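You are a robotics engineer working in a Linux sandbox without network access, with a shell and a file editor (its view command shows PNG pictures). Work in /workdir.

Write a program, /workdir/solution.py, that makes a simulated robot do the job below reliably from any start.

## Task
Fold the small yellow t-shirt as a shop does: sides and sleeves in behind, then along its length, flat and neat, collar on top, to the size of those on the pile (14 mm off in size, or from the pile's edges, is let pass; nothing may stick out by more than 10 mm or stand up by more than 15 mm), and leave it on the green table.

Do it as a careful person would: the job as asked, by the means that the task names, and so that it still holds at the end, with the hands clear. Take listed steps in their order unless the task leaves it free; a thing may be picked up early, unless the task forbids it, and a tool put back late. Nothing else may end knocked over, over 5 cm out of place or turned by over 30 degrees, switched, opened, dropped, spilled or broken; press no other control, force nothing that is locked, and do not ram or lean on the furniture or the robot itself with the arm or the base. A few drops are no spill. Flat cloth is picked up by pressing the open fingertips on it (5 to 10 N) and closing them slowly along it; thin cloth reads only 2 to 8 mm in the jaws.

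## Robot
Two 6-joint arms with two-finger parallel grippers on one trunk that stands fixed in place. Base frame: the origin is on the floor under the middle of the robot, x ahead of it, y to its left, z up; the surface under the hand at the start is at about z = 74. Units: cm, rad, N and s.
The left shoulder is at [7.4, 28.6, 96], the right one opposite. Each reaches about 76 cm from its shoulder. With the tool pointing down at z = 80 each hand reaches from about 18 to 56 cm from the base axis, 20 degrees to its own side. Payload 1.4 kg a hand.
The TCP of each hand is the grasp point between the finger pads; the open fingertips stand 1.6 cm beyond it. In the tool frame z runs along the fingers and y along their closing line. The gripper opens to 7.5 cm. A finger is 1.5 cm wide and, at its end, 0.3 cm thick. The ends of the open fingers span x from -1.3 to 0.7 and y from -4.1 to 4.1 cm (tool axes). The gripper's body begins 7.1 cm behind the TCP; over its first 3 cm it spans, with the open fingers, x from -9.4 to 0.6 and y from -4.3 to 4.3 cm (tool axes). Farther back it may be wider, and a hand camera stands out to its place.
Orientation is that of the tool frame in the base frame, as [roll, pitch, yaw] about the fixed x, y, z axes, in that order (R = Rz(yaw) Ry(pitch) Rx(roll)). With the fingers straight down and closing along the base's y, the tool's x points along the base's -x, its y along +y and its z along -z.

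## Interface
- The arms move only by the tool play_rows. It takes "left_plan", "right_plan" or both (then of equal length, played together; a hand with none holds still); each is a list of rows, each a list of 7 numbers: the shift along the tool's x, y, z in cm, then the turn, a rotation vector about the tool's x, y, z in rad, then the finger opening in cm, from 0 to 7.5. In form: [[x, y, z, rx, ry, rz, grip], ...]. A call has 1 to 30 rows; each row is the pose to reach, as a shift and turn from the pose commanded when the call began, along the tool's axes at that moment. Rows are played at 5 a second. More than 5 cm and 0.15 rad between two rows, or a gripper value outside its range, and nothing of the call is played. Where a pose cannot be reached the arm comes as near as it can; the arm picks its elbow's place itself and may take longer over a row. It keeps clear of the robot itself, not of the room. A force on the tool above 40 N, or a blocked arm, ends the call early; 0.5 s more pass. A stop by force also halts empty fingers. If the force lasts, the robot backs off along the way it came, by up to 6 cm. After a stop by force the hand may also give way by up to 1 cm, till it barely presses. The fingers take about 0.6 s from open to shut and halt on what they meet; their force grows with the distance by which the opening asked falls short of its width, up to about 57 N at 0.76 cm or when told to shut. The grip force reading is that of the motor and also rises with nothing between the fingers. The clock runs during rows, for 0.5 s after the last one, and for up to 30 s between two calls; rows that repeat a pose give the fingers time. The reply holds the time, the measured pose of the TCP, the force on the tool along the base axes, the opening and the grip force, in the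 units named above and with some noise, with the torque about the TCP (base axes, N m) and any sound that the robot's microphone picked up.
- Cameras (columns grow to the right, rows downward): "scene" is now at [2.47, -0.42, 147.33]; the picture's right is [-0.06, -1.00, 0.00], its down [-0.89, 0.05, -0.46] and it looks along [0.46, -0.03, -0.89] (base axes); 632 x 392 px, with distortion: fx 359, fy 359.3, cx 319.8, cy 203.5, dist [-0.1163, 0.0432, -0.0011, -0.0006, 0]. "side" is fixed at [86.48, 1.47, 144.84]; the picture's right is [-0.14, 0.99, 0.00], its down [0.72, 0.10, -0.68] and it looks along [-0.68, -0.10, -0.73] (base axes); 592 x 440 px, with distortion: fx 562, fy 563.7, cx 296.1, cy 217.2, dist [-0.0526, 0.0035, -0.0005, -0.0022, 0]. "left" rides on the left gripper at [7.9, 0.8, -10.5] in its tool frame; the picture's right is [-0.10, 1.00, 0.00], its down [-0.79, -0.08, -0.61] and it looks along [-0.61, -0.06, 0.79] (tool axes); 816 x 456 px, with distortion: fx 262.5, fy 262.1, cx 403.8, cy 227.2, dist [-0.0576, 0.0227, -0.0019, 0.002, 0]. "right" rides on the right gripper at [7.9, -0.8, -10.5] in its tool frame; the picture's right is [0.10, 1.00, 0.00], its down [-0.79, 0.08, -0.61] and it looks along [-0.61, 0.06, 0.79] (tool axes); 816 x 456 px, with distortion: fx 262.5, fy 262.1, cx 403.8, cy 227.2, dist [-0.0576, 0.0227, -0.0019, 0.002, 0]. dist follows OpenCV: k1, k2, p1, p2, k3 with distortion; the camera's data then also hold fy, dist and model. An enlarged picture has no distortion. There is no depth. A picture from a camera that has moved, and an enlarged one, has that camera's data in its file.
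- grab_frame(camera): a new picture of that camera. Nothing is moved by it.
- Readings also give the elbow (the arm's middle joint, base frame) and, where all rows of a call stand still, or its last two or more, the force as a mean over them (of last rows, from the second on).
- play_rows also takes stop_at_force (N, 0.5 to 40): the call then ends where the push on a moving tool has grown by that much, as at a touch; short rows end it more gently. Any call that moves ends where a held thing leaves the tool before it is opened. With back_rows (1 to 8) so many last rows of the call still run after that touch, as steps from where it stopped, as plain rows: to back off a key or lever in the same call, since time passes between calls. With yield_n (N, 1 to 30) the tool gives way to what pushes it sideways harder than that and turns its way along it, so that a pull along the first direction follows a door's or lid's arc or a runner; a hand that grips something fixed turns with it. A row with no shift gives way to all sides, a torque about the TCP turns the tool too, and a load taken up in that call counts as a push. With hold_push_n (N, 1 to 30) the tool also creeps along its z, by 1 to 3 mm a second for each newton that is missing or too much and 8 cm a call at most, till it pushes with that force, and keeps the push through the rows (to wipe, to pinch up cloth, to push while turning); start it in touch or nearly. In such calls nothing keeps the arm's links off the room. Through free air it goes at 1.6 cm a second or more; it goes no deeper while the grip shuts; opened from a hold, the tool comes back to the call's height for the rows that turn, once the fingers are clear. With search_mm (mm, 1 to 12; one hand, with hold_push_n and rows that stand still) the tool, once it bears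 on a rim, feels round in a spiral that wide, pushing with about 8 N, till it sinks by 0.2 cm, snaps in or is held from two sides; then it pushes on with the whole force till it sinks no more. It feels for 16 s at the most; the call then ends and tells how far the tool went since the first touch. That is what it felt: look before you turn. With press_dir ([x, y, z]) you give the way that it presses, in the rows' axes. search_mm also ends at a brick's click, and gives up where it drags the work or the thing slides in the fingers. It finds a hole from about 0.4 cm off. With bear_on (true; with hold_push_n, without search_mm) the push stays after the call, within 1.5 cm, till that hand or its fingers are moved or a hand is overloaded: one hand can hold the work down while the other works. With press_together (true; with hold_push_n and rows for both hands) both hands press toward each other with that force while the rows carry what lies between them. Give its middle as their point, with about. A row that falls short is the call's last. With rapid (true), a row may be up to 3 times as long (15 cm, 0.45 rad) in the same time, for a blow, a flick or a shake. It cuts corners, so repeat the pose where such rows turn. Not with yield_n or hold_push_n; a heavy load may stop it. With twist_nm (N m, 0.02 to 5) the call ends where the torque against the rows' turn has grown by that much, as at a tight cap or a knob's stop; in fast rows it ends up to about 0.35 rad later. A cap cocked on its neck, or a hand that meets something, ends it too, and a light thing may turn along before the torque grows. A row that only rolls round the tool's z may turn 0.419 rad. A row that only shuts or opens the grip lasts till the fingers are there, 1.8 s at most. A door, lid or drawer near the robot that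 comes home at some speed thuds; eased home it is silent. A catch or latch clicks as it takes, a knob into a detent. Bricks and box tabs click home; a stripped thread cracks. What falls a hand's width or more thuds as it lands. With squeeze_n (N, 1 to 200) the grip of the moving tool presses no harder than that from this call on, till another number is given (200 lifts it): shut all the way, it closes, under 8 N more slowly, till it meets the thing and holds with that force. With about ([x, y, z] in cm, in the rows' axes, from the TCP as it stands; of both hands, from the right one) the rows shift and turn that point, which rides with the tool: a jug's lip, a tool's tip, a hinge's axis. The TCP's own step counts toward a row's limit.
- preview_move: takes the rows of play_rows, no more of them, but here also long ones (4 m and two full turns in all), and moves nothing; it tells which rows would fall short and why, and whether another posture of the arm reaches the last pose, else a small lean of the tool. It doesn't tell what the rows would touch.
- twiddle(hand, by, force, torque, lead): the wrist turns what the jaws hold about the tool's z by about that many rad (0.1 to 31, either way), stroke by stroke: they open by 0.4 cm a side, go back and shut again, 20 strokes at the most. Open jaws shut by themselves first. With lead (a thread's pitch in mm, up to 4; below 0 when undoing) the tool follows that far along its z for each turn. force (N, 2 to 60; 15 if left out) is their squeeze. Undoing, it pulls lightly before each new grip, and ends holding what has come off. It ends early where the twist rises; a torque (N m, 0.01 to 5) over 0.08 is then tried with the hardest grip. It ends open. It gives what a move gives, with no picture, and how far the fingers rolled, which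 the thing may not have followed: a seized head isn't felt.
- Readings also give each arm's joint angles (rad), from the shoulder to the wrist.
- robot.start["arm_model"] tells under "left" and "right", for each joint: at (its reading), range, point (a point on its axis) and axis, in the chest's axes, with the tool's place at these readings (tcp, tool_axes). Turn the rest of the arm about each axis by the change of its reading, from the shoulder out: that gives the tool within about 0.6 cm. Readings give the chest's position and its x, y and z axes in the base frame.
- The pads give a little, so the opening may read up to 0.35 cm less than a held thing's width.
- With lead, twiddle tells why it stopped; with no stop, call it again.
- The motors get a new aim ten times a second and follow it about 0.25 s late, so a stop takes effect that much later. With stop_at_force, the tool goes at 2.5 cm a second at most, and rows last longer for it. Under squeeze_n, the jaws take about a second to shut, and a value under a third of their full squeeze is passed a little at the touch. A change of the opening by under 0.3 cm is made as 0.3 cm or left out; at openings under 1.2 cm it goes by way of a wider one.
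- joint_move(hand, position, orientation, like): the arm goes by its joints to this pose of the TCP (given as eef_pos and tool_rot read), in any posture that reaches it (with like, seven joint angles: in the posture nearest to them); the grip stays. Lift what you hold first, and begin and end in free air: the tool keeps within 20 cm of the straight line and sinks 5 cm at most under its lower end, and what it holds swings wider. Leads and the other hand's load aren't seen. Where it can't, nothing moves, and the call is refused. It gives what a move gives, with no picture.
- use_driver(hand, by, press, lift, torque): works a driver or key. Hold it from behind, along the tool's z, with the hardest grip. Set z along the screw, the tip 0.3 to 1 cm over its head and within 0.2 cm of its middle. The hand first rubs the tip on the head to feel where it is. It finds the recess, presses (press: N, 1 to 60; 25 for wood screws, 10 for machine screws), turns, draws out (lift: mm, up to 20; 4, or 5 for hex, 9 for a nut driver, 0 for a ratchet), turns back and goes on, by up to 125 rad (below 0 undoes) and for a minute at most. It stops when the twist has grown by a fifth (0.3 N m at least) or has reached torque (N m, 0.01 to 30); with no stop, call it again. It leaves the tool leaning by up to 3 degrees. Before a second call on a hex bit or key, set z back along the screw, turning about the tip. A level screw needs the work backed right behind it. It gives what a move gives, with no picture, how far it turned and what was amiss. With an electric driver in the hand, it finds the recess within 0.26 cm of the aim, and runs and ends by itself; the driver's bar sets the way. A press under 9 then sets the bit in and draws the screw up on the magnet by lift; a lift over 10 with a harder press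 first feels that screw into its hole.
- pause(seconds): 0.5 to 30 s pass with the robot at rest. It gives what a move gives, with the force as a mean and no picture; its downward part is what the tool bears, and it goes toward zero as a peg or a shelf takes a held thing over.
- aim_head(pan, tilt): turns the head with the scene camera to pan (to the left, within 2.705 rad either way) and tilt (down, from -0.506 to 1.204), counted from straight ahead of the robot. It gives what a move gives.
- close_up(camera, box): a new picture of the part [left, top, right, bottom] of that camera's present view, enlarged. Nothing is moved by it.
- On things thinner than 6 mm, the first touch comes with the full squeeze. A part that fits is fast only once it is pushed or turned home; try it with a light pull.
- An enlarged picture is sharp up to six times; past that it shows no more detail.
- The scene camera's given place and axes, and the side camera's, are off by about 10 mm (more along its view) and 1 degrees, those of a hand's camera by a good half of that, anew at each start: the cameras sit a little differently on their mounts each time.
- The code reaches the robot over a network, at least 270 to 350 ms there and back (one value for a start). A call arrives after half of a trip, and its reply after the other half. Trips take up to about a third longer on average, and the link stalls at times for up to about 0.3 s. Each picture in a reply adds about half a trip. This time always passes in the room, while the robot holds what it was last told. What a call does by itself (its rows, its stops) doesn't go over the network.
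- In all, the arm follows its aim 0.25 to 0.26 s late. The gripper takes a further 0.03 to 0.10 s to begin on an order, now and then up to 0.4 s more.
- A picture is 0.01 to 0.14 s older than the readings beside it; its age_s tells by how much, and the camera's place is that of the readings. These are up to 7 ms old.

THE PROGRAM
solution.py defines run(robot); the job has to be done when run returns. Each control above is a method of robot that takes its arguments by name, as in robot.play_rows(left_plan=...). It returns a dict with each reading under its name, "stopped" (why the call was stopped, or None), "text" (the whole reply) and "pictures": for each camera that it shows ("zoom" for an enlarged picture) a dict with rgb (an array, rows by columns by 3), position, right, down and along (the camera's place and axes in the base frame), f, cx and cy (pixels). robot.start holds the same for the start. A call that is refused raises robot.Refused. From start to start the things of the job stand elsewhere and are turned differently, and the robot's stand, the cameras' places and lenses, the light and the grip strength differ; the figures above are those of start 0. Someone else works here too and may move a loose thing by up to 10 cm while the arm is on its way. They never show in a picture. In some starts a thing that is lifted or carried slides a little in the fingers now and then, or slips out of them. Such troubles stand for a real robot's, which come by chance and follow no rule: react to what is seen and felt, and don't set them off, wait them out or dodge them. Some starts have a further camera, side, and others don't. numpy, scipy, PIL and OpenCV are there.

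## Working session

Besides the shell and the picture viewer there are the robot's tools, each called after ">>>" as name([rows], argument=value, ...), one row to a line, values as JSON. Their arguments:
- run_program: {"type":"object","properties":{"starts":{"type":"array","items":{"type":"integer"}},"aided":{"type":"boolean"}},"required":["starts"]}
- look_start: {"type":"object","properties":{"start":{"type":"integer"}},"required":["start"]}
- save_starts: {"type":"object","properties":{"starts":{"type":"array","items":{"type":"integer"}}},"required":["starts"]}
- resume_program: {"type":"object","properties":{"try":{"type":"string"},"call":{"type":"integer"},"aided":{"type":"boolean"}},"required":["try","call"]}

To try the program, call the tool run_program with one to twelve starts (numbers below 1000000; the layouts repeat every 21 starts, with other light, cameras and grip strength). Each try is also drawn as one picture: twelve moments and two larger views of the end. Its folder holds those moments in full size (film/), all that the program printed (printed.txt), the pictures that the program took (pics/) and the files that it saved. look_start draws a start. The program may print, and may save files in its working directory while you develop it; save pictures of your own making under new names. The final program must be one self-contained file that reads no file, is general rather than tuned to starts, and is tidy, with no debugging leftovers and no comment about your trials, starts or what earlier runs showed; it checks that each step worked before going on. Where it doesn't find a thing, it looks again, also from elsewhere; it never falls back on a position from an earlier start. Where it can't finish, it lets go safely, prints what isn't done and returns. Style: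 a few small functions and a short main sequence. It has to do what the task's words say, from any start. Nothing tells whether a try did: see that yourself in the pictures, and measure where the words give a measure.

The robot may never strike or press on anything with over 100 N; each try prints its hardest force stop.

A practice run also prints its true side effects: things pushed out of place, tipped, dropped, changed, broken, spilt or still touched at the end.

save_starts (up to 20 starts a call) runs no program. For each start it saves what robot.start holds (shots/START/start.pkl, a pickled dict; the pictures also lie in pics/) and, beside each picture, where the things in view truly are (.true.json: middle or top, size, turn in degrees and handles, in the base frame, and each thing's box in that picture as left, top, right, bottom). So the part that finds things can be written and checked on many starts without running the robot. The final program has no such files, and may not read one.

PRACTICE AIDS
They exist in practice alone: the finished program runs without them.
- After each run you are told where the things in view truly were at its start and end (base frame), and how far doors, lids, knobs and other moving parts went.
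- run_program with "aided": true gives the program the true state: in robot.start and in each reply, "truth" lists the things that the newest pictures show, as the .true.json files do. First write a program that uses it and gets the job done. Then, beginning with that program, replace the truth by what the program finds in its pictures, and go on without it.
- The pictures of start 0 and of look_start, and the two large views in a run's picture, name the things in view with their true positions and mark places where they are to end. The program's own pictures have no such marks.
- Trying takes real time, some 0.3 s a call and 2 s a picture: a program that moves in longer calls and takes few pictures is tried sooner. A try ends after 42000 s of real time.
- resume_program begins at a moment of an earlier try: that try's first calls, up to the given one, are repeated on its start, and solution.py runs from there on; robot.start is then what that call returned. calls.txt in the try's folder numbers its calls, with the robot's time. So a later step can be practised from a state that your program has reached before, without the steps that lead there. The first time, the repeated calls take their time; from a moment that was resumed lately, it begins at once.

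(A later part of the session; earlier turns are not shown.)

```bash
cd /workdir && sed -n 420,914p final.py
```

```text
        pixels = edge_pixels(pic, gap=18)
        pixels = pixels[~gripper_mask(pic, tip, arm.turn, arm.width)[pixels[:, 1], pixels[:, 0]]]
        d = rays(pic, pixels)
        pixels = pixels[(d[:, 2] < -0.25) & (np.linalg.norm(hit(pic['position'], d, 0.25) - tip[:2], axis=1) < within)]
        error, share = guess, 0.0
        if len(pixels) >= 20:
            error, share = camera_error(pic, pixels, tip, self.outline, 0.5 if self.stage == STRIP else 0.25,
                                        guess, spread, ((1.5, 30), (0.5, 60), (0.2, 100)))
        log('   sight', arm.name, 'TOUCH' * touching, 'at', tip + error[:3], 'off', tip + error[:3] - arm.tip, 'turn', np.degrees(error[3:]).round(1), 'q', round(share, 2), 'n', len(pixels))  #DEV
        near = np.linalg.norm((error - guess)[:2]) < 3 * spread[0]
        if touching:
            return tip + error[:3] if share > 0.5 and near else arm.place()
        if share < 0.5 or not (near or self.unmoved()):
            raise Upset('the shirt is not where it was seen')
        arm.offset, arm.twist = tip + error[:3] - arm.tip, Rot.from_rotvec(error[3:])


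# ---------------------------------------------------------------- looking

def spot(bot):
    """An enlarged picture of the whole shirt, with the hands out of the way; None if it doesn't show."""
    bot.head_pic = bot.grab('scene')
    points = outline(bot.head_pic, whole=True)
    if len(points) < 60:
        return None
    pic = bot.zoom((points.min(0) + points.max(0)) / 2, 27)
    return pic if len(edge_pixels(pic, whole=True)) >= 200 else None


def survey(bot):
    """Find the flat shirt and the table's edge, and set the head camera right by the shirt's known outline."""
    bot.park()
    for x, y in ((48, -12), (48, -30), (48, 8), (60, -12)):
        bot.robot.aim_head(pan=float(np.arctan2(y, x + 3)), tilt=float(np.arctan2(148 - TABLE, np.hypot(x, y) - 3)))
        pic = spot(bot)
        shirt = pic and recognise(outline(pic, whole=True), bot.edge, [FLAT])[2]
        if shirt:
            known = np.array([shirt(a, s)[:2] for a, s in SHAPES[FLAT]])
            error = shirt(17, 0), camera_error(pic, edge_pixels(pic, whole=True), shirt(17, 0), known, 0.4, np.zeros(6),
                                               np.array([2, 2, 1.5, 0.025, 0.025, 0.03]), ((0.6, 100), (0.2, 150)))[0]
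            likeness, _, shirt = recognise(outline(shifted(pic, *error), whole=True), bot.edge, [FLAT])
            log('SURVEY', round(likeness, 2), error[1][:3], np.degrees(error[1][3:]))  #DEV
            if likeness > 0.75:
                bot.head_error = error
                bot.edge = table_map(shifted(bot.head_pic, *error), shirt)[0]
                return
    raise Failed('no flat yellow t-shirt is to be seen')


def look(bot, stages):
    """With the hands out of the way, find at which of these stages the shirt is, and where it and the pile lie."""
    bot.park()
    for _ in range(3):
        pic = spot(bot)
        points = outline(pic, whole=True) if pic else np.zeros((0, 2))
        points = points[points[:, 0] > bot.edge - 0.5]
        likeness, stage, shirt = recognise(points, bot.edge, stages)
        log('LOOK', stage, round(likeness, 2), shirt and shirt.numbers())  #DEV
        if likeness > 0.25:
            break
    else:
        raise Failed('the shirt no longer lies in a shape that can be folded')
    if stage == ONE_SIDE:
        shirt = track(points, shirt, SHAPES[FLAT], lambda a, s: s > -5)
    if stage < STRIP:
        bot.pile = table_map(shifted(bot.head_pic, *bot.head_error), shirt)[1]
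    bot.stage, bot.shirt, bot.outline = stage, shirt, points
    dev_look(bot)  #DEV


def track(points, frame, shape, part):
    """The shirt's new frame, from the part of its shape that lies still on the table."""
    found, share = fit(points[part(*frame.local(points).T)], shape[part(*shape.T)], frame)
    log('   track', found.numbers() - frame.numbers(), round(share, 2))  #DEV
    return found if share > 0.5 else frame


def meet(bot):
    """Let each hand have its first look at the shirt, with its fingertips before plain cloth."""
    shirt = bot.shirt
    if bot.left.tip_from_camera is None:
        x, y = shirt(16, 0)[:2] - BASE['left']
        bearing = Frame(*shirt(16, 0)[:2], np.arctan2(y, x))
        bot.go({bot.left: [(bearing(-15, 0, 11), tool(bearing.heading, 0.35), 7.5)]}, 4.5)
        bot.sight(bot.left, within=55)
        bot.park()
    if bot.right.tip_from_camera is None:
        bot.go({bot.right: [(shirt(12, 0, 14), tool(shirt.heading, 0.1), 7.5)]}, 4.5)
        bot.sight(bot.right, within=55)


# ---------------------------------------------------------------- handling cloth

def backward(turn):
    """A soft, tilted wrist lets the tips creep outward as they press; this much back per cm down makes up for it."""
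    fingers = turn.apply(UP)
    return -fingers * LEVEL / abs(fingers[2])


def touch(bot, poses):
    """Set the open fingertips down from just above, till they press."""
    bot.go({arm: [(tip + 2 * UP, turn)] for arm, (tip, turn) in poses.items()}, 1.0, fine=True)
    bot.go({arm: [(tip + 0.5 * UP, turn), (tip + 1.2 * (backward(turn) - UP), turn)]
            for arm, (tip, turn) in poses.items()}, 0.8, fine=True)
    for _ in range(2):
        light = {arm: backward(turn) - UP for arm, (_, turn) in poses.items() if arm.push < 4.5}
        if light:
            bot.by({arm: [(down / 2, arm.told[2]), (down, arm.told[2])] for arm, down in light.items()})


def press(bot, poses, width, within=32, tolerance=None):
    """Press the open fingertips on the cloth, once more if they miss by over `tolerance`; tell where they are."""
    bot.go({arm: [(tip + 8 * UP, turn, width), (tip + 4 * UP, turn)] for arm, (tip, turn) in poses.items()}, 4.0)
    aims, places = {}, {}
    for arm, (tip, turn) in poses.items():
        bot.sight(arm, within)
        out = np.r_[tip[:2] - BASE[arm.name], 0]
        aims[arm] = tip - out / np.linalg.norm(out) * np.interp(np.linalg.norm(out), [50, 60], [0, 0.6]), turn
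    for last in (False, True):
        touch(bot, aims)
        places.update({arm: bot.sight(arm, 12, touching=True) if tolerance else arm.place() for arm in aims})
        misses = {arm: (poses[arm][0] - places[arm]) * LEVEL for arm in aims}
        log('   MISS', *misses.values())  #DEV
        aims = {arm: (tip + 0.6 * misses[arm], turn) for arm, (tip, turn) in aims.items()
                if tolerance and np.linalg.norm(misses[arm]) > tolerance}
        if last or not aims:
            return places
        bot.go({arm: [(arm.place() + k * UP, turn) for k in (1, 3.5)] for arm, (_, turn) in aims.items()}, 1.5)


def pinch(bot, grips, widths, **aiming):
    """Pinch up the cloth's edge, one finger on the cloth and one sweeping in from beside it; tell where it is held.

    A grip is: the inner finger's place, the tool's turn, the side of the outer finger, and a shift for each new try.
    Each try has its own opening, and sets the outer finger a little lower than the one before.
    """
    held = {}
    for again, width in enumerate(widths):
        left_to_do = {arm: (tip + again * shift, turn * Rot.from_rotvec([side * 0.04 * again, 0, 0]),
                            turn.apply([0, side, 0]) * LEVEL)
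                      for arm, (tip, turn, side, shift) in grips.items() if arm not in held}
        places = press(bot, {arm: (tip + out * width / 2, turn) for arm, (tip, turn, out) in left_to_do.items()},
                       width, **aiming)
        openings = [*np.linspace(width, 0, 7)[1:], 0]
        bot.by({arm: [(-out * 0.8 * (width - w), w) for w in openings] for arm, (_, _, out) in left_to_do.items()})
        bot.go({arm: [(arm.place() + 2.5 * UP, turn)] for arm, (_, turn, _) in left_to_do.items()})
        held.update({arm: places[arm] - out * width / 2 for arm, (_, _, out) in left_to_do.items()
                     if arm.width > EMPTY})
        log('   TRY', again, [arm.name for arm in held])  #DEV
        if len(held) == len(grips):
            return held
    raise Upset('the fingers caught no cloth')


def carry(bot, ways, step, fine=False):
    """Move the hands with cloth in them, and make sure that it is still there."""
    bot.go(ways, step, fine)
    if any(arm.width < EMPTY for arm in ways):
        raise Upset('the cloth slipped from the fingers')


def let_go(bot):
    """Open the fingers wherever they are, and lift the hands clear."""
    low = [arm for arm in bot.arms if arm.place()[2] < TABLE + 18]
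    if low:
        bot.by({arm: [(0.3 * UP, max(arm.width, 3.0))] * 3 + [(8 * UP, max(arm.width, 3.0))] for arm in low})


def trail(shirt, point, centre, radius, goals):
    """The frames that the shirt goes through when its point (a, s) is drawn straight to where each goal has it.

    Like a caster, the shirt swings round so that the centre of its weight trails the fingers.
    """
    frames = [shirt]
    for goal in goals:
        start = frames[-1](*point)
        count = int(np.linalg.norm(goal(*point) - start) / 1.5) + 1
        step = (goal(*point) - start) / count
        for k in range(1, count + 1):
            lever = frames[-1](*point) - frames[-1](*centre)
            swing = (lever[0] * step[1] - lever[1] * step[0]) / (radius ** 2 + lever @ lever)
            frames.append(frame_through(start + k * step, point, frames[-1].heading + swing))
    return frames


def slide(bot, point, frames):
    """Press on a point (a, s) of the shirt and draw it over the table, turning with it so that it doesn't wrinkle."""
    arm, width = bot.right, 3.7
    tilt = max(least_tilt(arm.name, f(*point), f.heading) for f in frames)
    log('SLIDE', bot.shirt.numbers(), 'to', frames[-1].numbers(), 'by', np.array(point), 'tilt', round(tilt, 2))  #DEV
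    press(bot, {arm: (bot.shirt(*point), tool(bot.shirt.heading, tilt))}, width)
    point, depth = bot.shirt.local(arm.place()), (arm.told[0] + arm.offset)[2] - TABLE
    bot.go({arm: [(f(*point, depth), tool(f.heading, tilt)) for f in frames[1:]]})
    rest = (frames[-1](*point) - arm.place()) * LEVEL
    if np.linalg.norm(rest) > 0.5:
        bot.by({arm: [(rest, width)]}, 1.0)
    bot.go({arm: [(arm.place() + k * UP, tool(frames[-1].heading, tilt)) for k in (1, 8)]})


# ---------------------------------------------------------------- the job

def work_place(bot):
    """Where the shirt should lie for its next fold: in reach, and clear of the pile.

    For the second side it lies askew: drawn sideways by its middle, without turning, it would buckle at the waist.
    """
    if bot.stage == STRIP:
        return Frame(27, 0, 0)
    rightmost, clearance, heading = (-21, 27, 0) if bot.stage == FLAT else (-27, 15.5, 0.25)
    y = max(rightmost, bot.shirt(17, 0)[1] if bot.pile is None else bot.pile + clearance)
    return frame_through(np.array([bot.edge + 18.2, y]), (17, 0), heading)


def lies_ready(bot):
    x, y, _ = bot.shirt(24, 0) - work_place(bot)(24, 0)
    return -2 < x < 2.3 and abs(y) < 3.5 and (bot.stage > FLAT or abs(bot.shirt.heading) < 0.12)


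def bring(bot):
    """Slide the shirt to its work place, by the point that turns it right and pulls the cloth rather than push it."""
    shirt, goal = bot.shirt, work_place(bot)
    goals = [Frame(bot.edge + 1, 0, 0), goal] if bot.stage == STRIP and goal.origin[0] < bot.edge - 1 else [goal]
    centre, radius = WEIGHT[bot.stage]
    alongs, acrosses = {FLAT: (range(9, 23), range(-6, 7)), ONE_SIDE: (np.arange(11, 14.3, 0.2), [0.7]),
                        STRIP: (np.arange(15, 18.7, 0.1), [0])}[bot.stage]

    def flaw(point):
        way = goals[0](*point) - shirt(*point)
        lead = (shirt(*point) - shirt(*centre)) @ way / max(np.linalg.norm(way), 0.1)
        askew = trail(shirt, point, centre, radius, goals)[-1].heading - goal.heading
        return (askew / 0.02) ** 2 + ((lead - 6) / 3) ** 2

    best = min(((a, s) for a in alongs for s in acrosses), key=flaw)
    slide(bot, best, trail(shirt, best, centre, radius, goals))


def corner(shape, direction, depth):
    """The middle of those points of a shape that stand out farthest in this direction."""
    return shape[shape @ direction > (shape @ direction).max() - depth].mean(0)


def fold_widths(points, frame, side):
    """How far a side's fold lies outside its line, at the hem and under the sleeve; 0 where it is hidden."""
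    a, s = frame.local(points).T * [[1], [side]]
    log('   prof', np.array([np.median(np.r_[s[(s > 4) & (s < 13.8) & (np.abs(a - t) < 1.5)], 0]) for t in range(3, 32, 4)]).round(1))  #DEV
    parts = [s[(s > 4) & (s < 13.8) & (np.abs(a - place) < 1.5)] for place in (2.5, 23)]
    return [np.median(part) - FOLD_LINE if len(part) > 4 else 0 for part in parts]


def fold_side(bot, side):
    """Carry a sleeve over the back, and draw it toward the collar till the whole side has followed."""
    arm, shirt = bot.right, bot.shirt
    shape, width = shirt.local(bot.outline), 4.0
    inset, yaw, rest = (0.4, 0.0, 1.5) if side < 0 else (0.7, 0.15, 2.2)
    sleeve = shape[(np.abs(shape[:, 0] - 26) < 3) & (side * shape[:, 1] > 11)]
    if len(sleeve) < 10:
        raise Failed('a sleeve neither lies open nor is folded in')
    a, s = corner(sleeve, [0, side], 0.3) * [1, side] - [inset, 2.05]
    log('   CUFF', round(a, 2), round(s, 2))  #DEV

    def lean(part):
        return Rot.from_rotvec(shirt.u * side * 0.45 * part)

    def turn(part, leant=0.3):
        tilt = min(0.6, np.interp(part, [0, 1], tilts) + 0.3 * np.sin(np.pi * part))
        return lean(part * leant) * tool(shirt.heading + yaw * (1 - part), tilt)

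    def arc(angle):
        part, radius = angle / np.pi, s - FOLD_LINE
        return shirt(a - np.interp(part, [0, 0.5, 0.8, 1], [0, 1.1, 2, 1.6]),
                     side * (FOLD_LINE + radius * (1 - 0.29 * part) * np.cos(angle)),
                     1.5 + (rest + 0.25 * radius - 1.5) * part + 0.55 * radius * np.sin(angle)), turn(part)

    def other_side(a, s):
        return side * s < 5

    tilts = [least_tilt(arm.name, shirt(a, side * (s + 2), 1), shirt.heading + yaw),
             least_tilt(arm.name, shirt(a + 1.5, side * (2 * FOLD_LINE - s), 3), shirt.heading, lean(1), 0.5)]
    log('FOLD', side, np.array(tilts))  #DEV
    bot.go({arm: [(shirt(a, side * (2 * FOLD_LINE - s), 9), turn(1, 0.6), width)]}, 4.5)
    bot.sight(arm)
    landing = arm.offset, arm.twist
    grip = shirt(a, side * s), turn(0), side, -0.4 * shirt.u - 0.3 * side * shirt.v
    a, s = shirt.local(pinch(bot, {arm: grip}, [width] * 3, tolerance=0.7)[arm]) * [1, side]
    log('   PICK', round(a, 2), round(s, 2))  #DEV
    carry(bot, {arm: [arc(angle) for angle in (0.6, 1.0, 1.4)]}, 3.0)
    dev_slip(bot, ('side', side), [arm])  #DEV
    shirt = track(bot.view(shirt), shirt, shape, other_side)
    arm.offset, arm.twist = landing
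    flap = s - FOLD_LINE
    end, height = FOLD_LINE - 0.875 * flap, rest + 0.25 * flap
    carry(bot, {arm: [arc(angle) for angle in (1.8, 2.2, 2.55, 2.85)]}, 3.0)
    carry(bot, {arm: [(shirt(a + 0.2, side * (end + 0.09 * flap), height), turn(1))]}, 1.5, fine=True)
    for pulls in range(9):
        points = bot.view(shirt)
        shirt = track(points, shirt, shape, other_side)
        at_hem, at_sleeve = fold_widths(points, shirt, side)
        now_a, now_s = shirt.local(arm.place())
        log('   HELD', round(now_a - a, 2), round(side * now_s - FOLD_LINE + flap, 2), 'z', round(arm.place()[2] - TABLE, 1), 'line', round(at_hem + FOLD_LINE, 2), round(at_sleeve + FOLD_LINE, 2))  #DEV
        if max(at_hem, at_sleeve - 0.3) < 0.3 + 0.07 * pulls or pulls == 8:
            break
        if at_hem > at_sleeve - 0.3:
            pull = np.clip(at_hem / 1.9, 0.35, 1.4)
            inward = 0.35 * pull
        else:
            pull, inward = 0, min(1.5 * at_sleeve, 2)
            end -= inward
        bot.settle({arm: (shirt(now_a + pull, now_s - side * inward, height), turn(1))})
    if at_hem > 3:
        carry(bot, {arm: [arc(angle) for angle in (2.55, 1.8, 1.0, 0.4, 0)]}, 3.0)
        raise Upset('the side does not follow the sleeve')
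    bot.settle({arm: (shirt(min(now_a, a + 2.2), side * end, rest), turn(1, 1))})
    wrist = -arm.told[1].apply(UP)
    wrist -= shirt.u * (wrist @ shirt.u)
    bot.by({arm: [(0.5 * UP, 1.0), (1.2 * UP + 0.5 * wrist, 2.0), (1.5 * UP + 3 * wrist, 2.0),
                  (6 * UP + 4 * wrist, 2.0)]}, 2.3)


def shoulder_turn(arm, heading, part, lean):
    """The turn of a hand that holds a shoulder, part of the way through the last fold."""
    azimuth = (1 - part) * heading - arm.side * np.radians(50 + 58 * part)
    return Rot.from_rotvec(-Frame(0, 0, heading).v * lean) * tool(azimuth, 0.6)


def take_shoulders(bot):
    """Pinch both shoulder corners; tell where each is held, as (a, s) from the middle between them."""
    shirt, grips, corners = bot.shirt, {}, {}
    shape = shirt.local(bot.outline)
    top = shape[shape[:, 0] > shape[:, 0].max() - 7]
    for arm in bot.arms:
        rim = top[arm.side * top[:, 1] > min(5.5, (arm.side * top[:, 1]).max() - 1.5)]
        corners[arm] = corner(rim, [0.77, 0.64 * arm.side], 0.5)
        grips[arm] = (shirt(*corners[arm] - [2.0, 1.3 * arm.side]), shoulder_turn(arm, shirt.heading, 0, 0), arm.side,
                      -0.2 * shirt.u - 0.45 * arm.side * shirt.v)
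    held = pinch(bot, grips, [4.8, 5.6, 6.2], within=14)
    log('   CORNERS', *corners.values(), 'PICK', *[shirt.local(held[arm]) - corners[arm] for arm in bot.arms])  #DEV
    half = (corners[bot.left][1] - corners[bot.right][1]) / 2 + 0.25
    return {arm: shirt.local(held[arm]) - corners[arm] + [SHOULDER, arm.side * half + 0.15] for arm in bot.arms}


def draw_out(bot, holds):
    """Draw the strip away by its shoulders till its hem lies well on the table; tell its frame and its hem's shape."""
    shirt, goal = bot.shirt, Frame(max(bot.edge + 2, 35), 0, 0)
    ahead = goal.origin[0] - 0.8
    for _ in range(3):
        lean = np.clip(0.05 * (ahead - bot.shirt.origin[0]), 0, 0.45)
        frames = [shirt.toward(Frame(ahead, 0, 0), part, (LENGTH, 0)) for part in (0.5, 1)]
        carry(bot, {arm: [(f(*holds[arm], height), shoulder_turn(arm, f.heading, 0, lean * height / 5))
                          for f, height in zip(frames, (4, 5))] for arm in bot.arms}, 1.5)
        points = bot.view(goal)
        a, s = goal.local(points).T
        if (np.abs(s) < 6).sum() < 20:
            raise Upset('the hem does not show')
        guess = Frame(*goal(np.percentile(a[np.abs(s) < 6], 10), 0)[:2], shirt.heading / 2)
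        shirt = track(points, guess, SHAPES[STRIP], lambda a, s: a < 13)
        short = goal.origin[0] - shirt.origin[0]
        log('   HEM', shirt.numbers(), 'short', round(short, 1), *[shirt.local(arm.place()) - holds[arm] for arm in bot.arms])  #DEV
        if short < 0.7:
            break
        ahead += short + 0.3
    return shirt, shirt.local(points)


def side_lengths(points, shirt):
    """The folded shirt's length on the left and on the right, from points taken at the fold's height."""
    a, s = shirt.local(points).T
    far = (a > 13) & (a < 26) & (np.abs(s) < 6)
    if far.sum() < 20 or np.ptp(s[far]) < 6:
        return None
    return dict(zip(SIDE, np.polyval(np.polyfit(s[far], a[far], 1), [5.7, -5.7])))


def lay_over(bot, holds, shirt, shape, landing):
    """Bring the shoulders over onto the hem, and steer each hand so that the fold comes square and in place."""
    ends = {arm: LENGTH + 1.5 - holds[arm][0] for arm in bot.arms}

    def pose(arm, a, height, part=1.0):
        return shirt(a, holds[arm][1], height), shoulder_turn(arm, shirt.heading, part, 0.15 + 0.3 * part)

    for arm in bot.arms:
        arm.offset, arm.twist = (arm.offset + landing[arm][0]) / 2, landing[arm][1]
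    carry(bot, {arm: [pose(arm, holds[arm][0] - 7, 8, 0.45), pose(arm, 18, 10.5, 0.8)] for arm in bot.arms}, 2.0)
    dev_slip(bot, 'top', bot.arms)  #DEV
    for arm in bot.arms:
        arm.offset = landing[arm][0]
    carry(bot, {arm: [pose(arm, ends[arm] + 7, 9.7)] for arm in bot.arms}, 2.0)
    dev_slip(bot, 'late', bot.arms)  #DEV
    shirt = track(bot.view(shirt), shirt, shape, lambda a, s: a < 6)
    for short, height in ((3.5, 7.2), (1.3, 4.0), (0, 2.6)):
        carry(bot, {arm: [pose(arm, ends[arm] + short, height)] for arm in bot.arms}, 1.5, fine=True)
        pic = bot.zoom(shirt(10, 0), 18)
        shirt = track(outline(pic), shirt, shape, lambda a, s: a < 4)
        lengths = side_lengths(outline(pic, 1.9), shirt)
        log('   LAND', short, lengths and np.array([*lengths.values()]), *[shirt.local(arm.place()) - [ends[arm], holds[arm][1]] for arm in bot.arms], np.array([arm.place()[2] - TABLE for arm in bot.arms]))  #DEV
        dev_sides(pic, shirt, shape)  #DEV
        if lengths and short < 2:
            mean = np.mean([*lengths.values()])
            surplus = np.clip(1.5 * (mean - PILE_SIZE[0] + 0.1), -0.9, 0.9) if short else 0
            for arm in bot.arms:
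                ends[arm] -= surplus + np.clip(lengths[arm.name] - mean, -0.6, 0.6)
    bot.settle({arm: pose(arm, ends[arm], 2.6) for arm in bot.arms})
    dev_held(bot, shirt, shape)  #DEV


def fold_length(bot):
    """Fold the strip in half, collar on top; if a shoulder slips, the other hand lays the strip out again."""
    bot.go({arm: [([41, bot.shirt(5, 11 * arm.side)[1], TABLE + 11], shoulder_turn(arm, 0, 1, 0.45), 4.8)]
            for arm in bot.arms}, 4.5)
    for arm in bot.arms:
        bot.sight(arm)
    landing = {arm: (arm.offset, arm.twist) for arm in bot.arms}
    holds = take_shoulders(bot)
    shirt, shape = draw_out(bot, holds)
    far = {arm: arm.told for arm in bot.arms}
    try:
        lay_over(bot, holds, shirt, shape, landing)
    except Upset:
        bot.play({arm: [((arm.told[0] + tip) / 2 + 4 * UP, turn, 0), (tip, turn, 0), (tip - 3 * UP, turn, 0)]
                  for arm, (tip, turn, _) in far.items()}, 2.0)
        raise
    ways = {}
    for arm in bot.arms:
        out = -shoulder_turn(arm, shirt.heading, 1, 0.45).apply([0, arm.side, 0]) * LEVEL
        out /= np.linalg.norm(out)
        ways[arm] = [(0.3 * UP, 1.0), (0.6 * UP + 0.5 * out, 1.6), (0.9 * UP + 5 * out, 1.6), (7 * (UP + out), 1.6)]
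    bot.by(ways, 2.3)


def pat(bot):
    """Pat the folded shirt flat with the open fingertips."""
    arm, shirt = bot.right, bot.shirt
    bot.go({arm: [(shirt(4, 0, 9), tool(shirt.heading, 0.1), 7.5)]}, 4.5)
    bot.sight(arm)
    for a, across in ((15.4, 3), (14.6, 1), (12, 2.2), (9, 1.2), (6, 1.4), (4, 2.4)):
        turn = tool(shirt.heading, least_tilt(arm.name, shirt(a, 3), shirt.heading))
        bot.go({arm: [(shirt(a, s, height), turn) for s in (-across, across) for height in (6, 3, 0.1, 0.1, 3, 6)]})
        dev_patted(bot, a)  #DEV
    dev_more_pats(bot)  #DEV


def measure(bot):
    """The folded shirt's length and width, and the share of its bounding rectangle that it fills."""
    pic = bot.zoom(bot.shirt(9, 0), 15)
    low, high = (bot.shirt.local(outline(pic, height, whole=True)) for height in (0.4, 2.2))
    size = np.array([np.percentile(high[:, 0], 97) - np.percentile(low[:, 0], 3), np.ptp(low[:, 1]) - 0.3])
    return size, cv2.contourArea(cv2.convexHull(low.astype(np.float32))) / np.ptp(low, axis=0).prod()


def fold(bot):
    """Do what the shirt needs next, till it is folded."""
    slides, stages = 0, [FLAT]
    for _ in range(14):
        look(bot, stages)
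        stages = [bot.stage]
        if bot.stage == FOLDED:
            return
        try:
            meet(bot)
            if slides < 2 and not lies_ready(bot):
                slides += 1
                bring(bot)
                continue
            slides, stages = 0, [bot.stage, bot.stage + 1]
            if bot.stage == STRIP:
                fold_length(bot)
                stages = [FOLDED]
            else:
                fold_side(bot, -1 if bot.stage == FLAT else 1)
        except Upset as upset:
            print(f'Looking again: {upset}.')
            log('UPSET', upset)  #DEV
            dev_upset()  #DEV
            let_go(bot)
    raise Failed('the folds did not succeed')


def run(robot):
    bot = Bot(robot)
    dev_begin(bot)  #DEV
    try:
        survey(bot)
        fold(bot)
        dev_result(bot, 'E')  #DEV
        pat(bot)
        look(bot, [FOLDED])
        dev_result(bot, 'P')  #DEV
        size, fill = measure(bot)
        if fill < 0.9:
            raise Failed('the shirt is folded, but not square and neat')
        if np.abs(size - PILE_SIZE).max() > LEEWAY:
            raise Failed(f'the shirt is folded, but to {size[0]:.1f} x {size[1]:.1f} cm, not to the size of the pile')
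        print(f'Folded to {size[0]:.1f} x {size[1]:.1f} cm.')
    except (Failed, Upset, robot.Refused) as reason:
        let_go(bot)
        print(f'Not done: {reason}.')
```

```bash
cd /workdir && cat dev.py ids.py exp.py | cut -c1-200; ls tmp/*.py
```

```text
# ---- DEV
import time, sys, pickle
np.set_printoptions(precision=2, suppress=True)
T0=time.time(); VAR={}; CNT=[0]; LAST={}
def log(*a):
    with open('log.txt','a') as f: print(*a,file=f)
def ortho(p,c,half=30,res=0.1,z=TABLE+0.3):
    s=np.arange(half,-half,-res); X,Y=np.meshgrid(c[0]+s,c[1]+s,indexing='ij')
    uv=project(p,np.stack([X,Y,np.full_like(X,z)],-1)).astype(np.float32)
    return cv2.remap(np.ascontiguousarray(p['rgb']),uv[...,0],uv[...,1],cv2.INTER_LINEAR)
def save(im,name):
    CNT[0]+=1; cv2.imwrite(f'v{CNT[0]:02d}_{name}.png',np.ascontiguousarray(im[...,::-1]))
def dev_move(b,parts,r,cut):
    f=sys._getframe(2); names=[]
    while f and len(names)<3: names.append(f.f_code.co_name); f=f.f_back
    tag=[n for n in names if n not in('go','by','carry')][0]
    for a in parts: log(f"[{r['t']:.0f}s/{time.time()-T0:.0f}] {tag} {a.name[0]} tip {a.place()} F {r[a.name+'_force']} w {a.width}")
    if cut: log('      !',[l for l in r['text'].split('\n') if not l.startswith(('left_','right_','t:','chest','head','left joints','right joints'))])
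def dev_zoom(b,r,c,half):
    LAST['pic']=shifted(r['pictures']['zoom'],*b.head_error); LAST['c']=c; LAST['half']=half
    LAST['truth']=[{k:o[k] for k in o if k not in('name','box','centre')} for o in r.get('truth') or [] if 'yellow' in o['name']]
    who=sys._getframe(2).f_code.co_name
    if who=='view': who=sys._getframe(3).f_code.co_name
    if who in('lay_over','draw_out'): LAST[who]=LAST.get(who,0)+1; keep(f'{who[:3]}{LAST[who]}')
def keep(name,res=0.1):
    save(ortho(LAST['pic'],LAST['c'],LAST['half'],res),name)
    for t in LAST['truth']: log('   truth',name,t)
def dev_look(b):
    k=LAST['n',b.stage]=LAST.get(('n',b.stage),-1)+1; name='FHSE'[b.stage]+str(k); keep(name)
    log('   AT',name,b.shirt.numbers(),'pile',b.pile and round(b.pile,1))
    if b.stage in(1,2):
        for sd in(-1,1)[:b.stage]: fold_widths(b.outline,b.shirt,sd)
        if k==0: dev_side(b,b.shirt(24,0),name+'_side')
def dev_side(b,c,name,half=14):
    if 'side' not in b.robot.start['pictures']: return
    p=b.robot.start['pictures']['side']; u,v=project(p,c); k=half*p['f']/np.linalg.norm(c-p['position'])
    box=[int(max(0,u-k)),int(max(0,v-k)),int(min(p['rgb'].shape[1],u+k)),int(min(p['rgb'].shape[0],v+k))]
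    if min(box[2]-box[0],box[3]-box[1])>30: save(b.robot.close_up(camera='side',box=box)['pictures']['zoom']['rgb'],name)
def dev_held(b,F,shape):
    p=b.zoom(F(10,0),18); keep('held'); F=track(outline(p),F,shape,lambda a,s:a<4); log('   HELDEND',side_lengths(outline(p,1.9),F))
def dev_result(b,name):
    size,fill=measure(b); keep(name,0.05); log('   SIZE',name,'len',size[0].round(1),'hem 0 wid',size[1].round(1),'fill',round(fill,3),side_lengths(outline(LAST['pic'],1.9),b.shirt)); dev_sides(LAST['
def dev_patted(b,a):
    b.zoom(b.shirt(9,0),15)
    for t in LAST['truth']: log('   PATTED',a,round(t['top_z']-74,1),t)
def dev_sides(pic,F,shape):
    Q=F.local(outline(pic,1.2))
    for sd in(1,-1):
        f=lambda Q,t:np.median(sd*Q[k,1]) if (k:=(np.abs(Q[:,0]-t)<1)&(sd*Q[:,1]>5.5)).sum()>3 else np.nan
        log('      side',sd,np.array([f(Q,t) for t in range(2,17,2)]).round(1),'was',np.array([f(shape,t) for t in(2,8,14)]).round(1))
def dev_begin(b):
    VAR.update(variant(b.robot)); log('VAR',VAR)
def dev_slip(b,when,arms):
    if VAR.get('slip')==when:
        VAR['slip']=None; arm=getattr(b,VAR['hand']); log('INJECT',when,arm.name)
        b.by({arm:[(0*UP,2.5)]*4+[(0*UP,0)]*3}); dev_side(b,b.shirt(20,0),'slipped',24); carry(b,{a:[(a.place(),a.twist*a.told[1])] for a in arms},2.0,True)
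def dev_upset():
    LAST['ups']=LAST.get('ups',0)+1
    if LAST['ups']>=3: raise Failed('dev: too many upsets')
def dev_more_pats(bot):
    look(bot,[FOLDED]); dev_result(bot,'Q')
    arm, shirt = bot.left, bot.shirt
    bot.go({arm: [(shirt(4, 0, 9), tool(shirt.heading, 0.2), 7.5)]}, 4.5)
    bot.sight(arm)
    for a, across in ((15.2, 2.6), (13, 1.2), (10.5, 2.4), (7.5, 1.4), (5, 2.8), (3.2, 2.4)):
        turn = tool(shirt.heading, least_tilt(arm.name, shirt(a, -3), shirt.heading))
        bot.go({arm: [(shirt(a, s, height), turn) for s in (across, -across) for height in (6, 3, 0.1, 0.1, 3, 6)]})
        dev_patted(bot, a)
IDS={(35.89, 24.5): 3, (34.77, 18.98): 184, (26.81, 5.77): 8, (32.88, 7.31): 5, (30.74, 12.9): 17, (35.91, 16.41): 79, (36.35, 15.75): 9, (26.49, 7.7): 2, (26.31, 6.64): 11, (36.34, 15.93): 13, (26.74
def start_id(robot): return IDS[tuple(robot.start['left_eef_pos'][:2])]
def variant(robot):
    return dict(slip=None,hand=None)
tmp/crop.py
tmp/final_018.py
tmp/final_019.py
tmp/final_020.py
tmp/final_021.py
tmp/final_022.py
tmp/final_023.py
tmp/final_026.py
tmp/final_027.py
tmp/ft.py
tmp/ft2.py
tmp/hem.py
tmp/land.py
tmp/last.py
tmp/lat.py
tmp/lat2.py
tmp/lib_013.py
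tmp/mock.py
tmp/pinches.py
tmp/pk.py
tmp/probe.py
tmp/prof.py
tmp/rs.py
tmp/rs2.py
tmp/rs3.py
tmp/sh2.py
tmp/shp.py
tmp/so.py
tmp/st.py
tmp/steps_013.py
tmp/steps_016.py
tmp/t1.py
tmp/t10.py
tmp/t11.py
tmp/t2.py
tmp/t3.py
tmp/t4.py
tmp/t5.py
tmp/t6.py
tmp/t7.py
tmp/t8.py
tmp/t9.py
tmp/t_fill.py
tmp/t_mask.py
tmp/t_touch.py
tmp/tru.py
```

```bash
cd /workdir && grep -nE "sight|MISS|TRY|UPSET|CORNERS|LOOK|HEM|LAND|SIZE|truth E|truth P" runs/027_start1082/log.txt | tail -75 | cut -c1-190
```

```text
12:   sight left  at [46.8  -9.43 85.63] off [ 1.56  0.94 -0.  ] turn [ 0.6 -1.3  2. ] q 0.88 n 1040
17:   sight right  at [ 54.1  -21.6   88.81] off [1.97 0.59 0.18] turn [-1.2 -0.3  2.3] q 1.0 n 722
20:   sight right  at [ 49.66 -16.71  79.02] off [1.77 0.29 0.09] turn [-1.2 -0.3  2.9] q 0.99 n 854
23:   MISS [ 0.22  0.1  -0.  ]
29:LOOK 0 1.0 [ 38.43 -15.87  -0.01]
35:   sight right  at [ 64.55 -10.8   83.82] off [1.86 0.78 0.22] turn [-1.4 -0.2  2.1] q 1.0 n 847
37:   sight right  at [ 64.48 -37.58  78.24] off [ 2.3   1.06 -0.16] turn [-0.4 -0.   1.6] q 0.88 n 602
41:   sight right TOUCH at [ 63.86 -37.39  74.17] off [ 1.92  1.24 -0.16] turn [ 0.1 -0.5 -0. ] q 0.99 n 405
42:   MISS [ 0.1  -0.21 -0.  ]
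45:   TRY 0 ['right']
67:LOOK 1 1.0 [ 38.86 -16.87  -0.  ]
74:   sight right  at [ 53.3  -16.45  78.48] off [1.95 0.73 0.01] turn [-1.6 -0.5  2.1] q 1.0 n 716
77:   MISS [ 0.02 -0.05 -0.  ]
83:LOOK 1 1.0 [ 38.94 -31.61   0.29]
91:   sight right  at [ 65.1  -29.9   83.45] off [ 2.31  0.18 -0.41] turn [-0.1 -1.   1.9] q 0.97 n 557
93:   sight right  at [55.9  -2.96 79.15] off [ 1.52  0.8  -0.04] turn [-2.  -1.   2.3] q 0.85 n 735
96:   sight right TOUCH at [56.69 -3.87 74.11] off [ 0.94  0.59 -0.07] turn [-2.7 -2.   4.4] q 1.0 n 446
97:   MISS [ 0.14  0.14 -0.  ]
100:   TRY 0 ['right']
122:LOOK 2 1.0 [ 39.07 -30.92   0.28]
129:   sight right  at [ 54.88 -26.36  78.98] off [2.4  0.29 0.06] turn [-0.  -0.8  1.5] q 0.94 n 534
132:   MISS [-0.88 -0.12 -0.  ]
138:LOOK 2 1.0 [26.49  0.64 -0.04]
145:   sight left  at [41.52 10.28 84.99] off [ 2.21 -0.19 -0.23] turn [ 2.6 -0.6  3.2] q 0.8 n 557
146:   sight right  at [ 41.43 -10.14  84.52] off [ 3.07  1.02 -0.33] turn [-3.2 -0.1  0.8] q 0.83 n 572
149:   sight left  at [61.72  5.52 78.45] off [ 2.32  0.12 -0.85] turn [ 3.1 -2.3  2. ] q 0.96 n 426
150:   sight right  at [59.91 -6.07 78.61] off [ 2.42  1.67 -0.66] turn [-2.4 -1.1  1.6] q 0.98 n 450
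155:   MISS [ 0.49 -0.38  0.  ] [0.14 0.34 0.  ]
160:   TRY 0 ['right']
162:   sight left  at [61.07  5.29 78.72] off [ 1.69  0.2  -1.08] turn [ 3.6 -2.6  0.2] q 0.92 n 400
165:   MISS [ 0.79 -0.82  0.  ]
168:   TRY 1 ['right']
170:   sight left  at [61.31  4.77 79.08] off [ 1.52 -0.07 -0.65] turn [ 4.3 -2.2 -2. ] q 0.95 n 341
174:   MISS [ 0.44 -0.86  0.  ]
177:   TRY 2 ['right']
178:UPSET the fingers caught no cloth
183:LOOK 2 1.0 [27.28 -0.51 -0.02]
190:   sight left  at [42.27 10.41 86.  ] off [ 2.67 -0.07 -0.05] turn [ 2.8 -0.   1.9] q 0.74 n 575
191:   sight right  at [ 41.46 -12.44  84.74] off [ 3.45  1.36 -0.77] turn [-2.5 -0.4  1. ] q 0.71 n 649
194:   sight left  at [61.9   5.17 78.2 ] off [ 2.85 -0.03 -0.77] turn [ 2.9 -1.7  0.5] q 0.8 n 507
195:   sight right  at [61.13 -6.21 78.58] off [ 3.01  2.12 -1.08] turn [-2.5 -0.8  2.3] q 0.92 n 438
202:   MISS [ 0.28 -0.42  0.  ] [0.16 0.42 0.  ]
207:   TRY 0 ['right']
209:   sight left  at [61.55  4.97 78.46] off [ 2.29 -0.38 -1.23] turn [ 3.  -1.1 -0.7] q 0.82 n 432
213:   MISS [ 0.87 -1.03  0.  ]
216:   TRY 1 ['right']
218:   sight left  at [61.95  4.64 78.78] off [ 2.26 -0.76 -1.39] turn [ 2.1 -0.4 -2.1] q 0.87 n 386
223:   MISS [ 0.64 -1.51  0.  ]
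226:   TRY 2 ['right']
227:UPSET the fingers caught no cloth
232:LOOK 2 1.0 [28.27 -0.6  -0.02]
239:   sight left  at [42.31 10.82 86.09] off [ 3.48 -0.09 -0.71] turn [0.8 0.6 1.5] q 0.74 n 563
240:   sight right  at [ 41.23 -13.02  84.79] off [ 3.71  1.41 -1.01] turn [-2.1 -0.3  1.2] q 0.71 n 600
243:   sight left  at [61.81  5.53 78.64] off [ 2.61  0.31 -0.88] turn [-0.7 -0.8 -0. ] q 0.89 n 463
244:   sight right  at [61.67 -6.79 78.8 ] off [ 2.88  2.08 -1.07] turn [-1.5 -0.5  2.8] q 0.98 n 416
251:   MISS [ 0.22 -0.42  0.  ] [0.02 0.29 0.  ]
256:   TRY 0 ['left', 'right']
257:   CORNERS [34.43  6.56] [34.46 -6.58] PICK [-2.22 -0.89] [-2.01  1.01]
262:   HEM [39.23 -1.72  0.05] short -0.9 [-1.9  -0.18] [-2.28  0.45]
273:   LAND 3.5 None [ 3.68 -0.04] [ 3.7  -0.03] [7.38 7.31]
280:   LAND 1.3 [16.46 16.79] [ 1.59 -0.15] [1.63 0.17] [4.84 4.67]
287:   LAND 0 [16.21 16.49] [-0.04 -0.44] [ 0.14 -0.33] [2.94 3.17]
299:LOOK 3 0.7 [39.2  -1.05  0.05]
300:   truth E0 {'corners': [[53.8, 5.6, 75.3], [37.7, 4.9, 74.6], [38.2, -9.5, 74.4], [54.0, -9.0, 74.8]], 'top_z': 78.2, 'own_corners': [[38.4, -4.2, 74.8], [38.4, 0.1, 74.6], [46.9, -1.2,
302:   truth E {'corners': [[53.8, 5.6, 75.3], [37.7, 4.9, 74.6], [38.2, -9.5, 74.4], [54.0, -9.0, 74.8]], 'top_z': 78.2, 'own_corners': [[38.4, -4.2, 74.8], [38.4, 0.1, 74.6], [46.9, -1.2, 
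303:   SIZE E len 16.5 hem 0 wid 16.0 fill 0.953 {'left': np.float64(16.333795735616167), 'right': np.float64(16.51673833255236)}
307:   sight right  at [41.89 -1.86 83.32] off [ 2.27  0.6  -1.1 ] turn [-2.3  0.5  1.3] q 0.8 n 507
322:LOOK 3 0.73 [39.2  -1.38  0.05]
323:   truth E1 {'corners': [[53.9, 5.5, 75.4], [37.7, 4.9, 74.6], [38.2, -9.5, 74.4], [54.1, -9.1, 74.6]], 'top_z': 77.4, 'own_corners': [[38.4, -4.2, 74.8], [38.3, 0.1, 74.6], [46.9, -1.3,
326:   SIZE Q len 16.4 hem 0 wid 16.2 fill 0.958 {'left': np.float64(16.380152345954002), 'right': np.float64(16.41187290328859)}
330:   sight left  at [41.52 -0.1  82.87] off [ 2.03  0.76 -1.25] turn [ 1.6 -0.6  2.2] q 0.94 n 468
345:LOOK 3 0.7 [39.2  -1.24  0.04]
346:   truth E2 {'corners': [[53.9, 5.4, 75.3], [37.7, 4.9, 74.5], [38.2, -9.5, 74.4], [54.0, -9.1, 74.7]], 'top_z': 77.3, 'own_corners': [[38.4, -4.2, 74.8], [38.3, 0.1, 74.6], [46.9, -1.2,
348:   truth P {'corners': [[53.9, 5.4, 75.3], [37.7, 4.9, 74.5], [38.2, -9.5, 74.4], [54.0, -9.1, 74.7]], 'top_z': 77.3, 'own_corners': [[38.4, -4.2, 74.8], [38.3, 0.1, 74.6], [46.9, -1.2, 
349:   SIZE P len 16.4 hem 0 wid 16.4 fill 0.953 {'left': np.float64(16.33235808835005), 'right': np.float64(16.355639254530594)}
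```

```bash
cd /workdir && for d in runs/027_start*; do echo "== $d"; grep -E "CORNERS|LAND|HELDEND|SIZE P" $d/log.txt | cut -c1-150; done | head -120
```

```text
== runs/027_start1058
   CORNERS [34.04  5.86] [33.67 -6.81] PICK [-1.94 -1.27] [-1.97  1.16]
   LAND 3.5 None [ 3.59 -0.09] [ 3.52 -0.19] [7.27 7.26]
   LAND 1.3 [17.85 18.07] [ 1.66 -0.09] [1.78 0.31] [4.99 5.24]
   LAND 0 [16.99 17.12] [0.33 0.06] [0.18 0.24] [2.78 2.66]
   HELDEND {'left': np.float64(16.93470158770478), 'right': np.float64(16.903362392448038)}
   SIZE P len 17.0 hem 0 wid 16.6 fill 0.942 {'left': np.float64(16.634702697603977), 'right': np.float64(17.111711300381714)}
== runs/027_start1072
   CORNERS [34.13  6.66] [33.99 -6.77] PICK [-2.32 -1.03] [-1.93  1.03]
   LAND 3.5 None [3.7  0.15] [3.66 0.12] [7.23 7.41]
   LAND 1.3 [17.56 18.74] [ 1.7  -0.22] [1.74 0.09] [5.23 4.78]
   LAND 0 [17.29 17.58] [0.63 0.01] [0.61 0.22] [2.77 2.3 ]
   HELDEND {'left': np.float64(17.271848265875295), 'right': np.float64(17.4454064286095)}
   SIZE P len 17.6 hem 0 wid 16.9 fill 0.954 {'left': np.float64(17.46557883204103), 'right': np.float64(17.52004278833388)}
== runs/027_start1074
   CORNERS [34.1   7.23] [34.82 -6.53] PICK [-1.61 -1.28] [-2.15  1.15]
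   LAND 3.5 [17.88 17.81] [3.69 0.01] [3.57 0.03] [7.39 7.41]
   LAND 1.3 [17.48 17.49] [ 1.45 -0.14] [1.6  0.25] [5.01 4.69]
   LAND 0 [17.14 17.14] [ 0.22 -0.05] [0.26 0.16] [2.92 3.07]
   HELDEND {'left': np.float64(17.140554823890543), 'right': np.float64(17.120146769137545)}
   SIZE P len 17.4 hem 0 wid 17.1 fill 0.957 {'left': np.float64(17.197731665167563), 'right': np.float64(17.491192602280282)}
== runs/027_start1077
   CORNERS [34.6   6.48] [34.84 -6.39] PICK [-1.77 -1.01] [-2.24  1.06]
   LAND 3.5 None [3.6  0.05] [3.48 0.12] [7.13 7.31]
   LAND 1.3 None [ 1.55 -0.01] [1.87 0.16] [4.75 4.86]
   LAND 0 [16.98 16.89] [ 0.76 -0.09] [0.3  0.05] [2.98 2.9 ]
   HELDEND {'left': np.float64(16.75048166964996), 'right': np.float64(16.870638949415675)}
   SIZE P len 16.9 hem 0 wid 15.5 fill 0.965 {'left': np.float64(16.9138119911681), 'right': np.float64(16.934168474910475)}
== runs/027_start1078
   CORNERS [34.33  6.97] [34.67 -6.54] PICK [-1.51 -1.24] [-2.41  0.94]
   LAND 3.5 None [3.89 0.37] [3.74 0.3 ] [7.38 7.32]
   LAND 1.3 [17.11 18.04] [ 1.73 -0.18] [1.51 0.15] [5.03 4.54]
   LAND 0 [16.84 17.45] [ 0.15 -0.03] [0.2  0.17] [2.79 3.06]
   HELDEND {'left': np.float64(16.75504974859632), 'right': np.float64(17.12808677040853)}
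   SIZE P len 17.3 hem 0 wid 17.3 fill 0.951 {'left': np.float64(17.19785632866059), 'right': np.float64(17.2831680107406)}
== runs/027_start1081
   CORNERS [34.44  6.94] [34.64 -6.64] PICK [-2.19 -1.16] [-1.97  1.1 ]
   LAND 3.5 [18.14 17.96] [3.57 0.12] [3.63 0.06] [7.27 7.43]
   LAND 1.3 [17.77 17.22] [ 1.71 -0.16] [1.41 0.07] [4.99 4.45]
   LAND 0 [17.01 16.92] [ 0.35 -0.1 ] [0.31 0.18] [2.84 3.39]
   HELDEND {'left': np.float64(16.886780566997178), 'right': np.float64(16.798353507086485)}
   SIZE P len 17.1 hem 0 wid 16.1 fill 0.955 {'left': np.float64(17.19627874142211), 'right': np.float64(17.09401388426745)}
== runs/027_start1082
   CORNERS [34.43  6.56] [34.46 -6.58] PICK [-2.22 -0.89] [-2.01  1.01]
   LAND 3.5 None [ 3.68 -0.04] [ 3.7  -0.03] [7.38 7.31]
   LAND 1.3 [16.46 16.79] [ 1.59 -0.15] [1.63 0.17] [4.84 4.67]
   LAND 0 [16.21 16.49] [-0.04 -0.44] [ 0.14 -0.33] [2.94 3.17]
   HELDEND {'left': np.float64(16.156665627933638), 'right': np.float64(16.24813068693543)}
   SIZE P len 16.4 hem 0 wid 16.4 fill 0.953 {'left': np.float64(16.33235808835005), 'right': np.float64(16.355639254530594)}
== runs/027_start1083
   CORNERS [34.07  6.46] [33.95 -6.73] PICK [-1.85 -0.96] [-2.13  1.02]
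   LAND 3.5 None [ 3.93 -0.12] [ 3.62 -0.22] [7.35 7.28]
   LAND 1.3 [17.2  18.11] [ 1.86 -0.05] [1.6  0.18] [4.65 4.56]
   LAND 0 [17.32 17.27] [ 0.79 -0.36] [ 0.61 -0.19] [3.37 2.85]
   HELDEND {'left': np.float64(16.970553916836202), 'right': np.float64(17.02222185953528)}
   SIZE P len 17.8 hem 0 wid 17.2 fill 0.955 {'left': np.float64(17.683616521135665), 'right': np.float64(17.415797568852245)}
== runs/027_start1084
   CORNERS [34.05  6.24] [33.85 -6.77] PICK [-2.22 -0.65] [-2.21  1.17]
   LAND 3.5 None [3.51 0.12] [3.63 0.22] [7.25 7.25]
   LAND 1.3 [17.   18.18] [1.51 0.06] [1.53 0.11] [4.87 4.64]
   LAND 0 [16.94 17.46] [ 0.24 -0.38] [ 0.18 -0.02] [3.01 2.93]
   HELDEND {'left': np.float64(16.894671339702672), 'right': np.float64(17.350253386874105)}
   SIZE P len 17.3 hem 0 wid 16.5 fill 0.953 {'left': np.float64(17.192948800289066), 'right': np.float64(17.31277020148822)}
== runs/027_start1085
   CORNERS [34.64  6.55] [34.69 -6.35] PICK [-1.89 -0.94] [-2.13  0.95]
   LAND 3.5 None [ 3.59 -0.16] [ 3.68 -0.04] [7.36 7.31]
   LAND 1.3 [17.48 17.63] [ 1.72 -0.26] [1.68 0.3 ] [5.16 5.03]
   LAND 0 [16.91 17.12] [0.35 0.1 ] [0.34 0.18] [2.64 2.56]
   HELDEND {'left': np.float64(16.82891122765989), 'right': np.float64(16.786381229841677)}
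   SIZE P len 17.0 hem 0 wid 16.1 fill 0.958 {'left': np.float64(16.900263814129126), 'right': np.float64(17.16504460506109)}
== runs/027_start1087
   CORNERS [34.63  6.73] [34.66 -6.26] PICK [-1.83 -1.34] [-2.06  1.09]
   LAND 3.5 None [ 3.59 -0.03] [ 3.71 -0.04] [7.36 7.36]
   LAND 1.3 [17.52 17.78] [ 1.72 -0.11] [1.75 0.22] [5.09 4.99]
   LAND 0 [17.08 17.04] [0.1  0.11] [0.11 0.41] [2.8  2.72]
   HELDEND {'left': np.float64(17.04464330430745), 'right': np.float64(16.832753361073507)}
   SIZE P len 17.3 hem 0 wid 16.5 fill 0.952 {'left': np.float64(17.30682664434133), 'right': np.float64(17.236078060103775)}
== runs/027_start1088
   CORNERS [33.83  6.84] [34.42 -6.46] PICK [-1.73 -1.4 ] [-2.18  0.88]
   LAND 3.5 [17.31 17.94] [ 3.77 -0.03] [ 3.75 -0.01] [7.3  7.31]
   LAND 1.3 [16.94 18.07] [ 2.03 -0.18] [1.47 0.28] [5.37 4.56]
   LAND 0 [16.46 17.53] [ 0.11 -0.25] [0.24 0.1 ] [2.64 3.1 ]
   HELDEND {'left': np.float64(16.522179374250552), 'right': np.float64(17.119255663025324)}
   SIZE P len 17.2 hem 0 wid 16.1 fill 0.963 {'left': np.float64(16.77833560719485), 'right': np.float64(17.25827033966745)}
```

```bash
cd /workdir && cat tmp/shp.py | head -40; ls runs | sed 's/_start.*//' | sort | uniq -c | tail -12; ls runs/027_start1082/pics | wc -l; ls runs/027_start1082/
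```

```text
import re,glob,sys,numpy as np
def vec(t): return np.array([float(x) for x in re.findall(r'-?\d+\.?\d*',t)])
SG={'left':1,'right':-1}
for run in sys.argv[1].split(','):
  for d in sorted(glob.glob(f'runs/{run}_start*')):
    L=open(d+'/log.txt').read().split('\n'); on=False; st={h:{} for h in SG}; out=[]; k=0
    for l in L:
        if l.startswith('LAST') or '] fold_length' in l: on=True
        if '] park' in l and run>='018': on=False
        if not on: continue
        m=re.search(r'sight (left|right) (TOUCH)?.*turn (\[.*?\])',l)
        if m: st[m[1]]['T' if (m[2] or 'press' in l or st[m[1]].get('pressed')) else 'H']=vec(m[3]); st[m[1]]['last']=m[1]
        if 'TOUCH' in l and m: st[m[1]]['order']=True
        if 'MISS' in l:
            if run>='018':
                hs=[h for h in SG if st[h].pop('order',0)]
                for h,v in zip(hs,re.findall(r'\[.*?\]',l)): st[h]['miss']=vec(v)
            else:
                for h,v in re.findall(r"'(left|right)': array\((\[.*?\])",l): st[h]['miss']=vec(v)
        m=re.search(r'\] (pinch|shut) ([lr])\w* tip (\[.*?\]) F (\[.*?\]) w (\S+)',l)
        if m:
            h={'l':'left','r':'right'}[m[2]]; F=vec(m[4])
            if F[2]>2.5 or m[1]=='shut':
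                S=st[h]; dg=np.array([.766,SG[h]*.643]); ms=S.get('miss',np.zeros(3))[:2]; tw=S.get('T',np.zeros(3))-S.get('H',np.zeros(3))
                out.append(f"{m[2]} d{ms@dg:+.1f} t{ms@[-.643,SG[h]*.766]:+.1f} F{F[2]:.0f} w{float(m[5]):.2f}")
    print(run,d.split('start')[1].rjust(2),' | '.join(out))
     12 016
     12 017
     12 018
     12 019
     12 020
     12 021
     12 022
     12 023
      6 024
      2 025
     12 026
     12 027
184
calls.txt
film
film.png
log.txt
pics
printed.txt
solution.py
v01_F0.png
v02_F1.png
v03_H0.png
v04_H0_side.png
v05_H1.png
v06_S0.png
v07_S0_side.png
v08_S1.png
v09_S2.png
v10_S3.png
v11_dra1.png
v12_lay1.png
v13_lay2.png
v14_lay3.png
v15_lay4.png
v16_held.png
v17_E0.png
v18_E.png
v19_E_side.png
v20_E1.png
v21_Q.png
v22_Q_side.png
v23_E2.png
v24_P.png
v25_P_side.png
```

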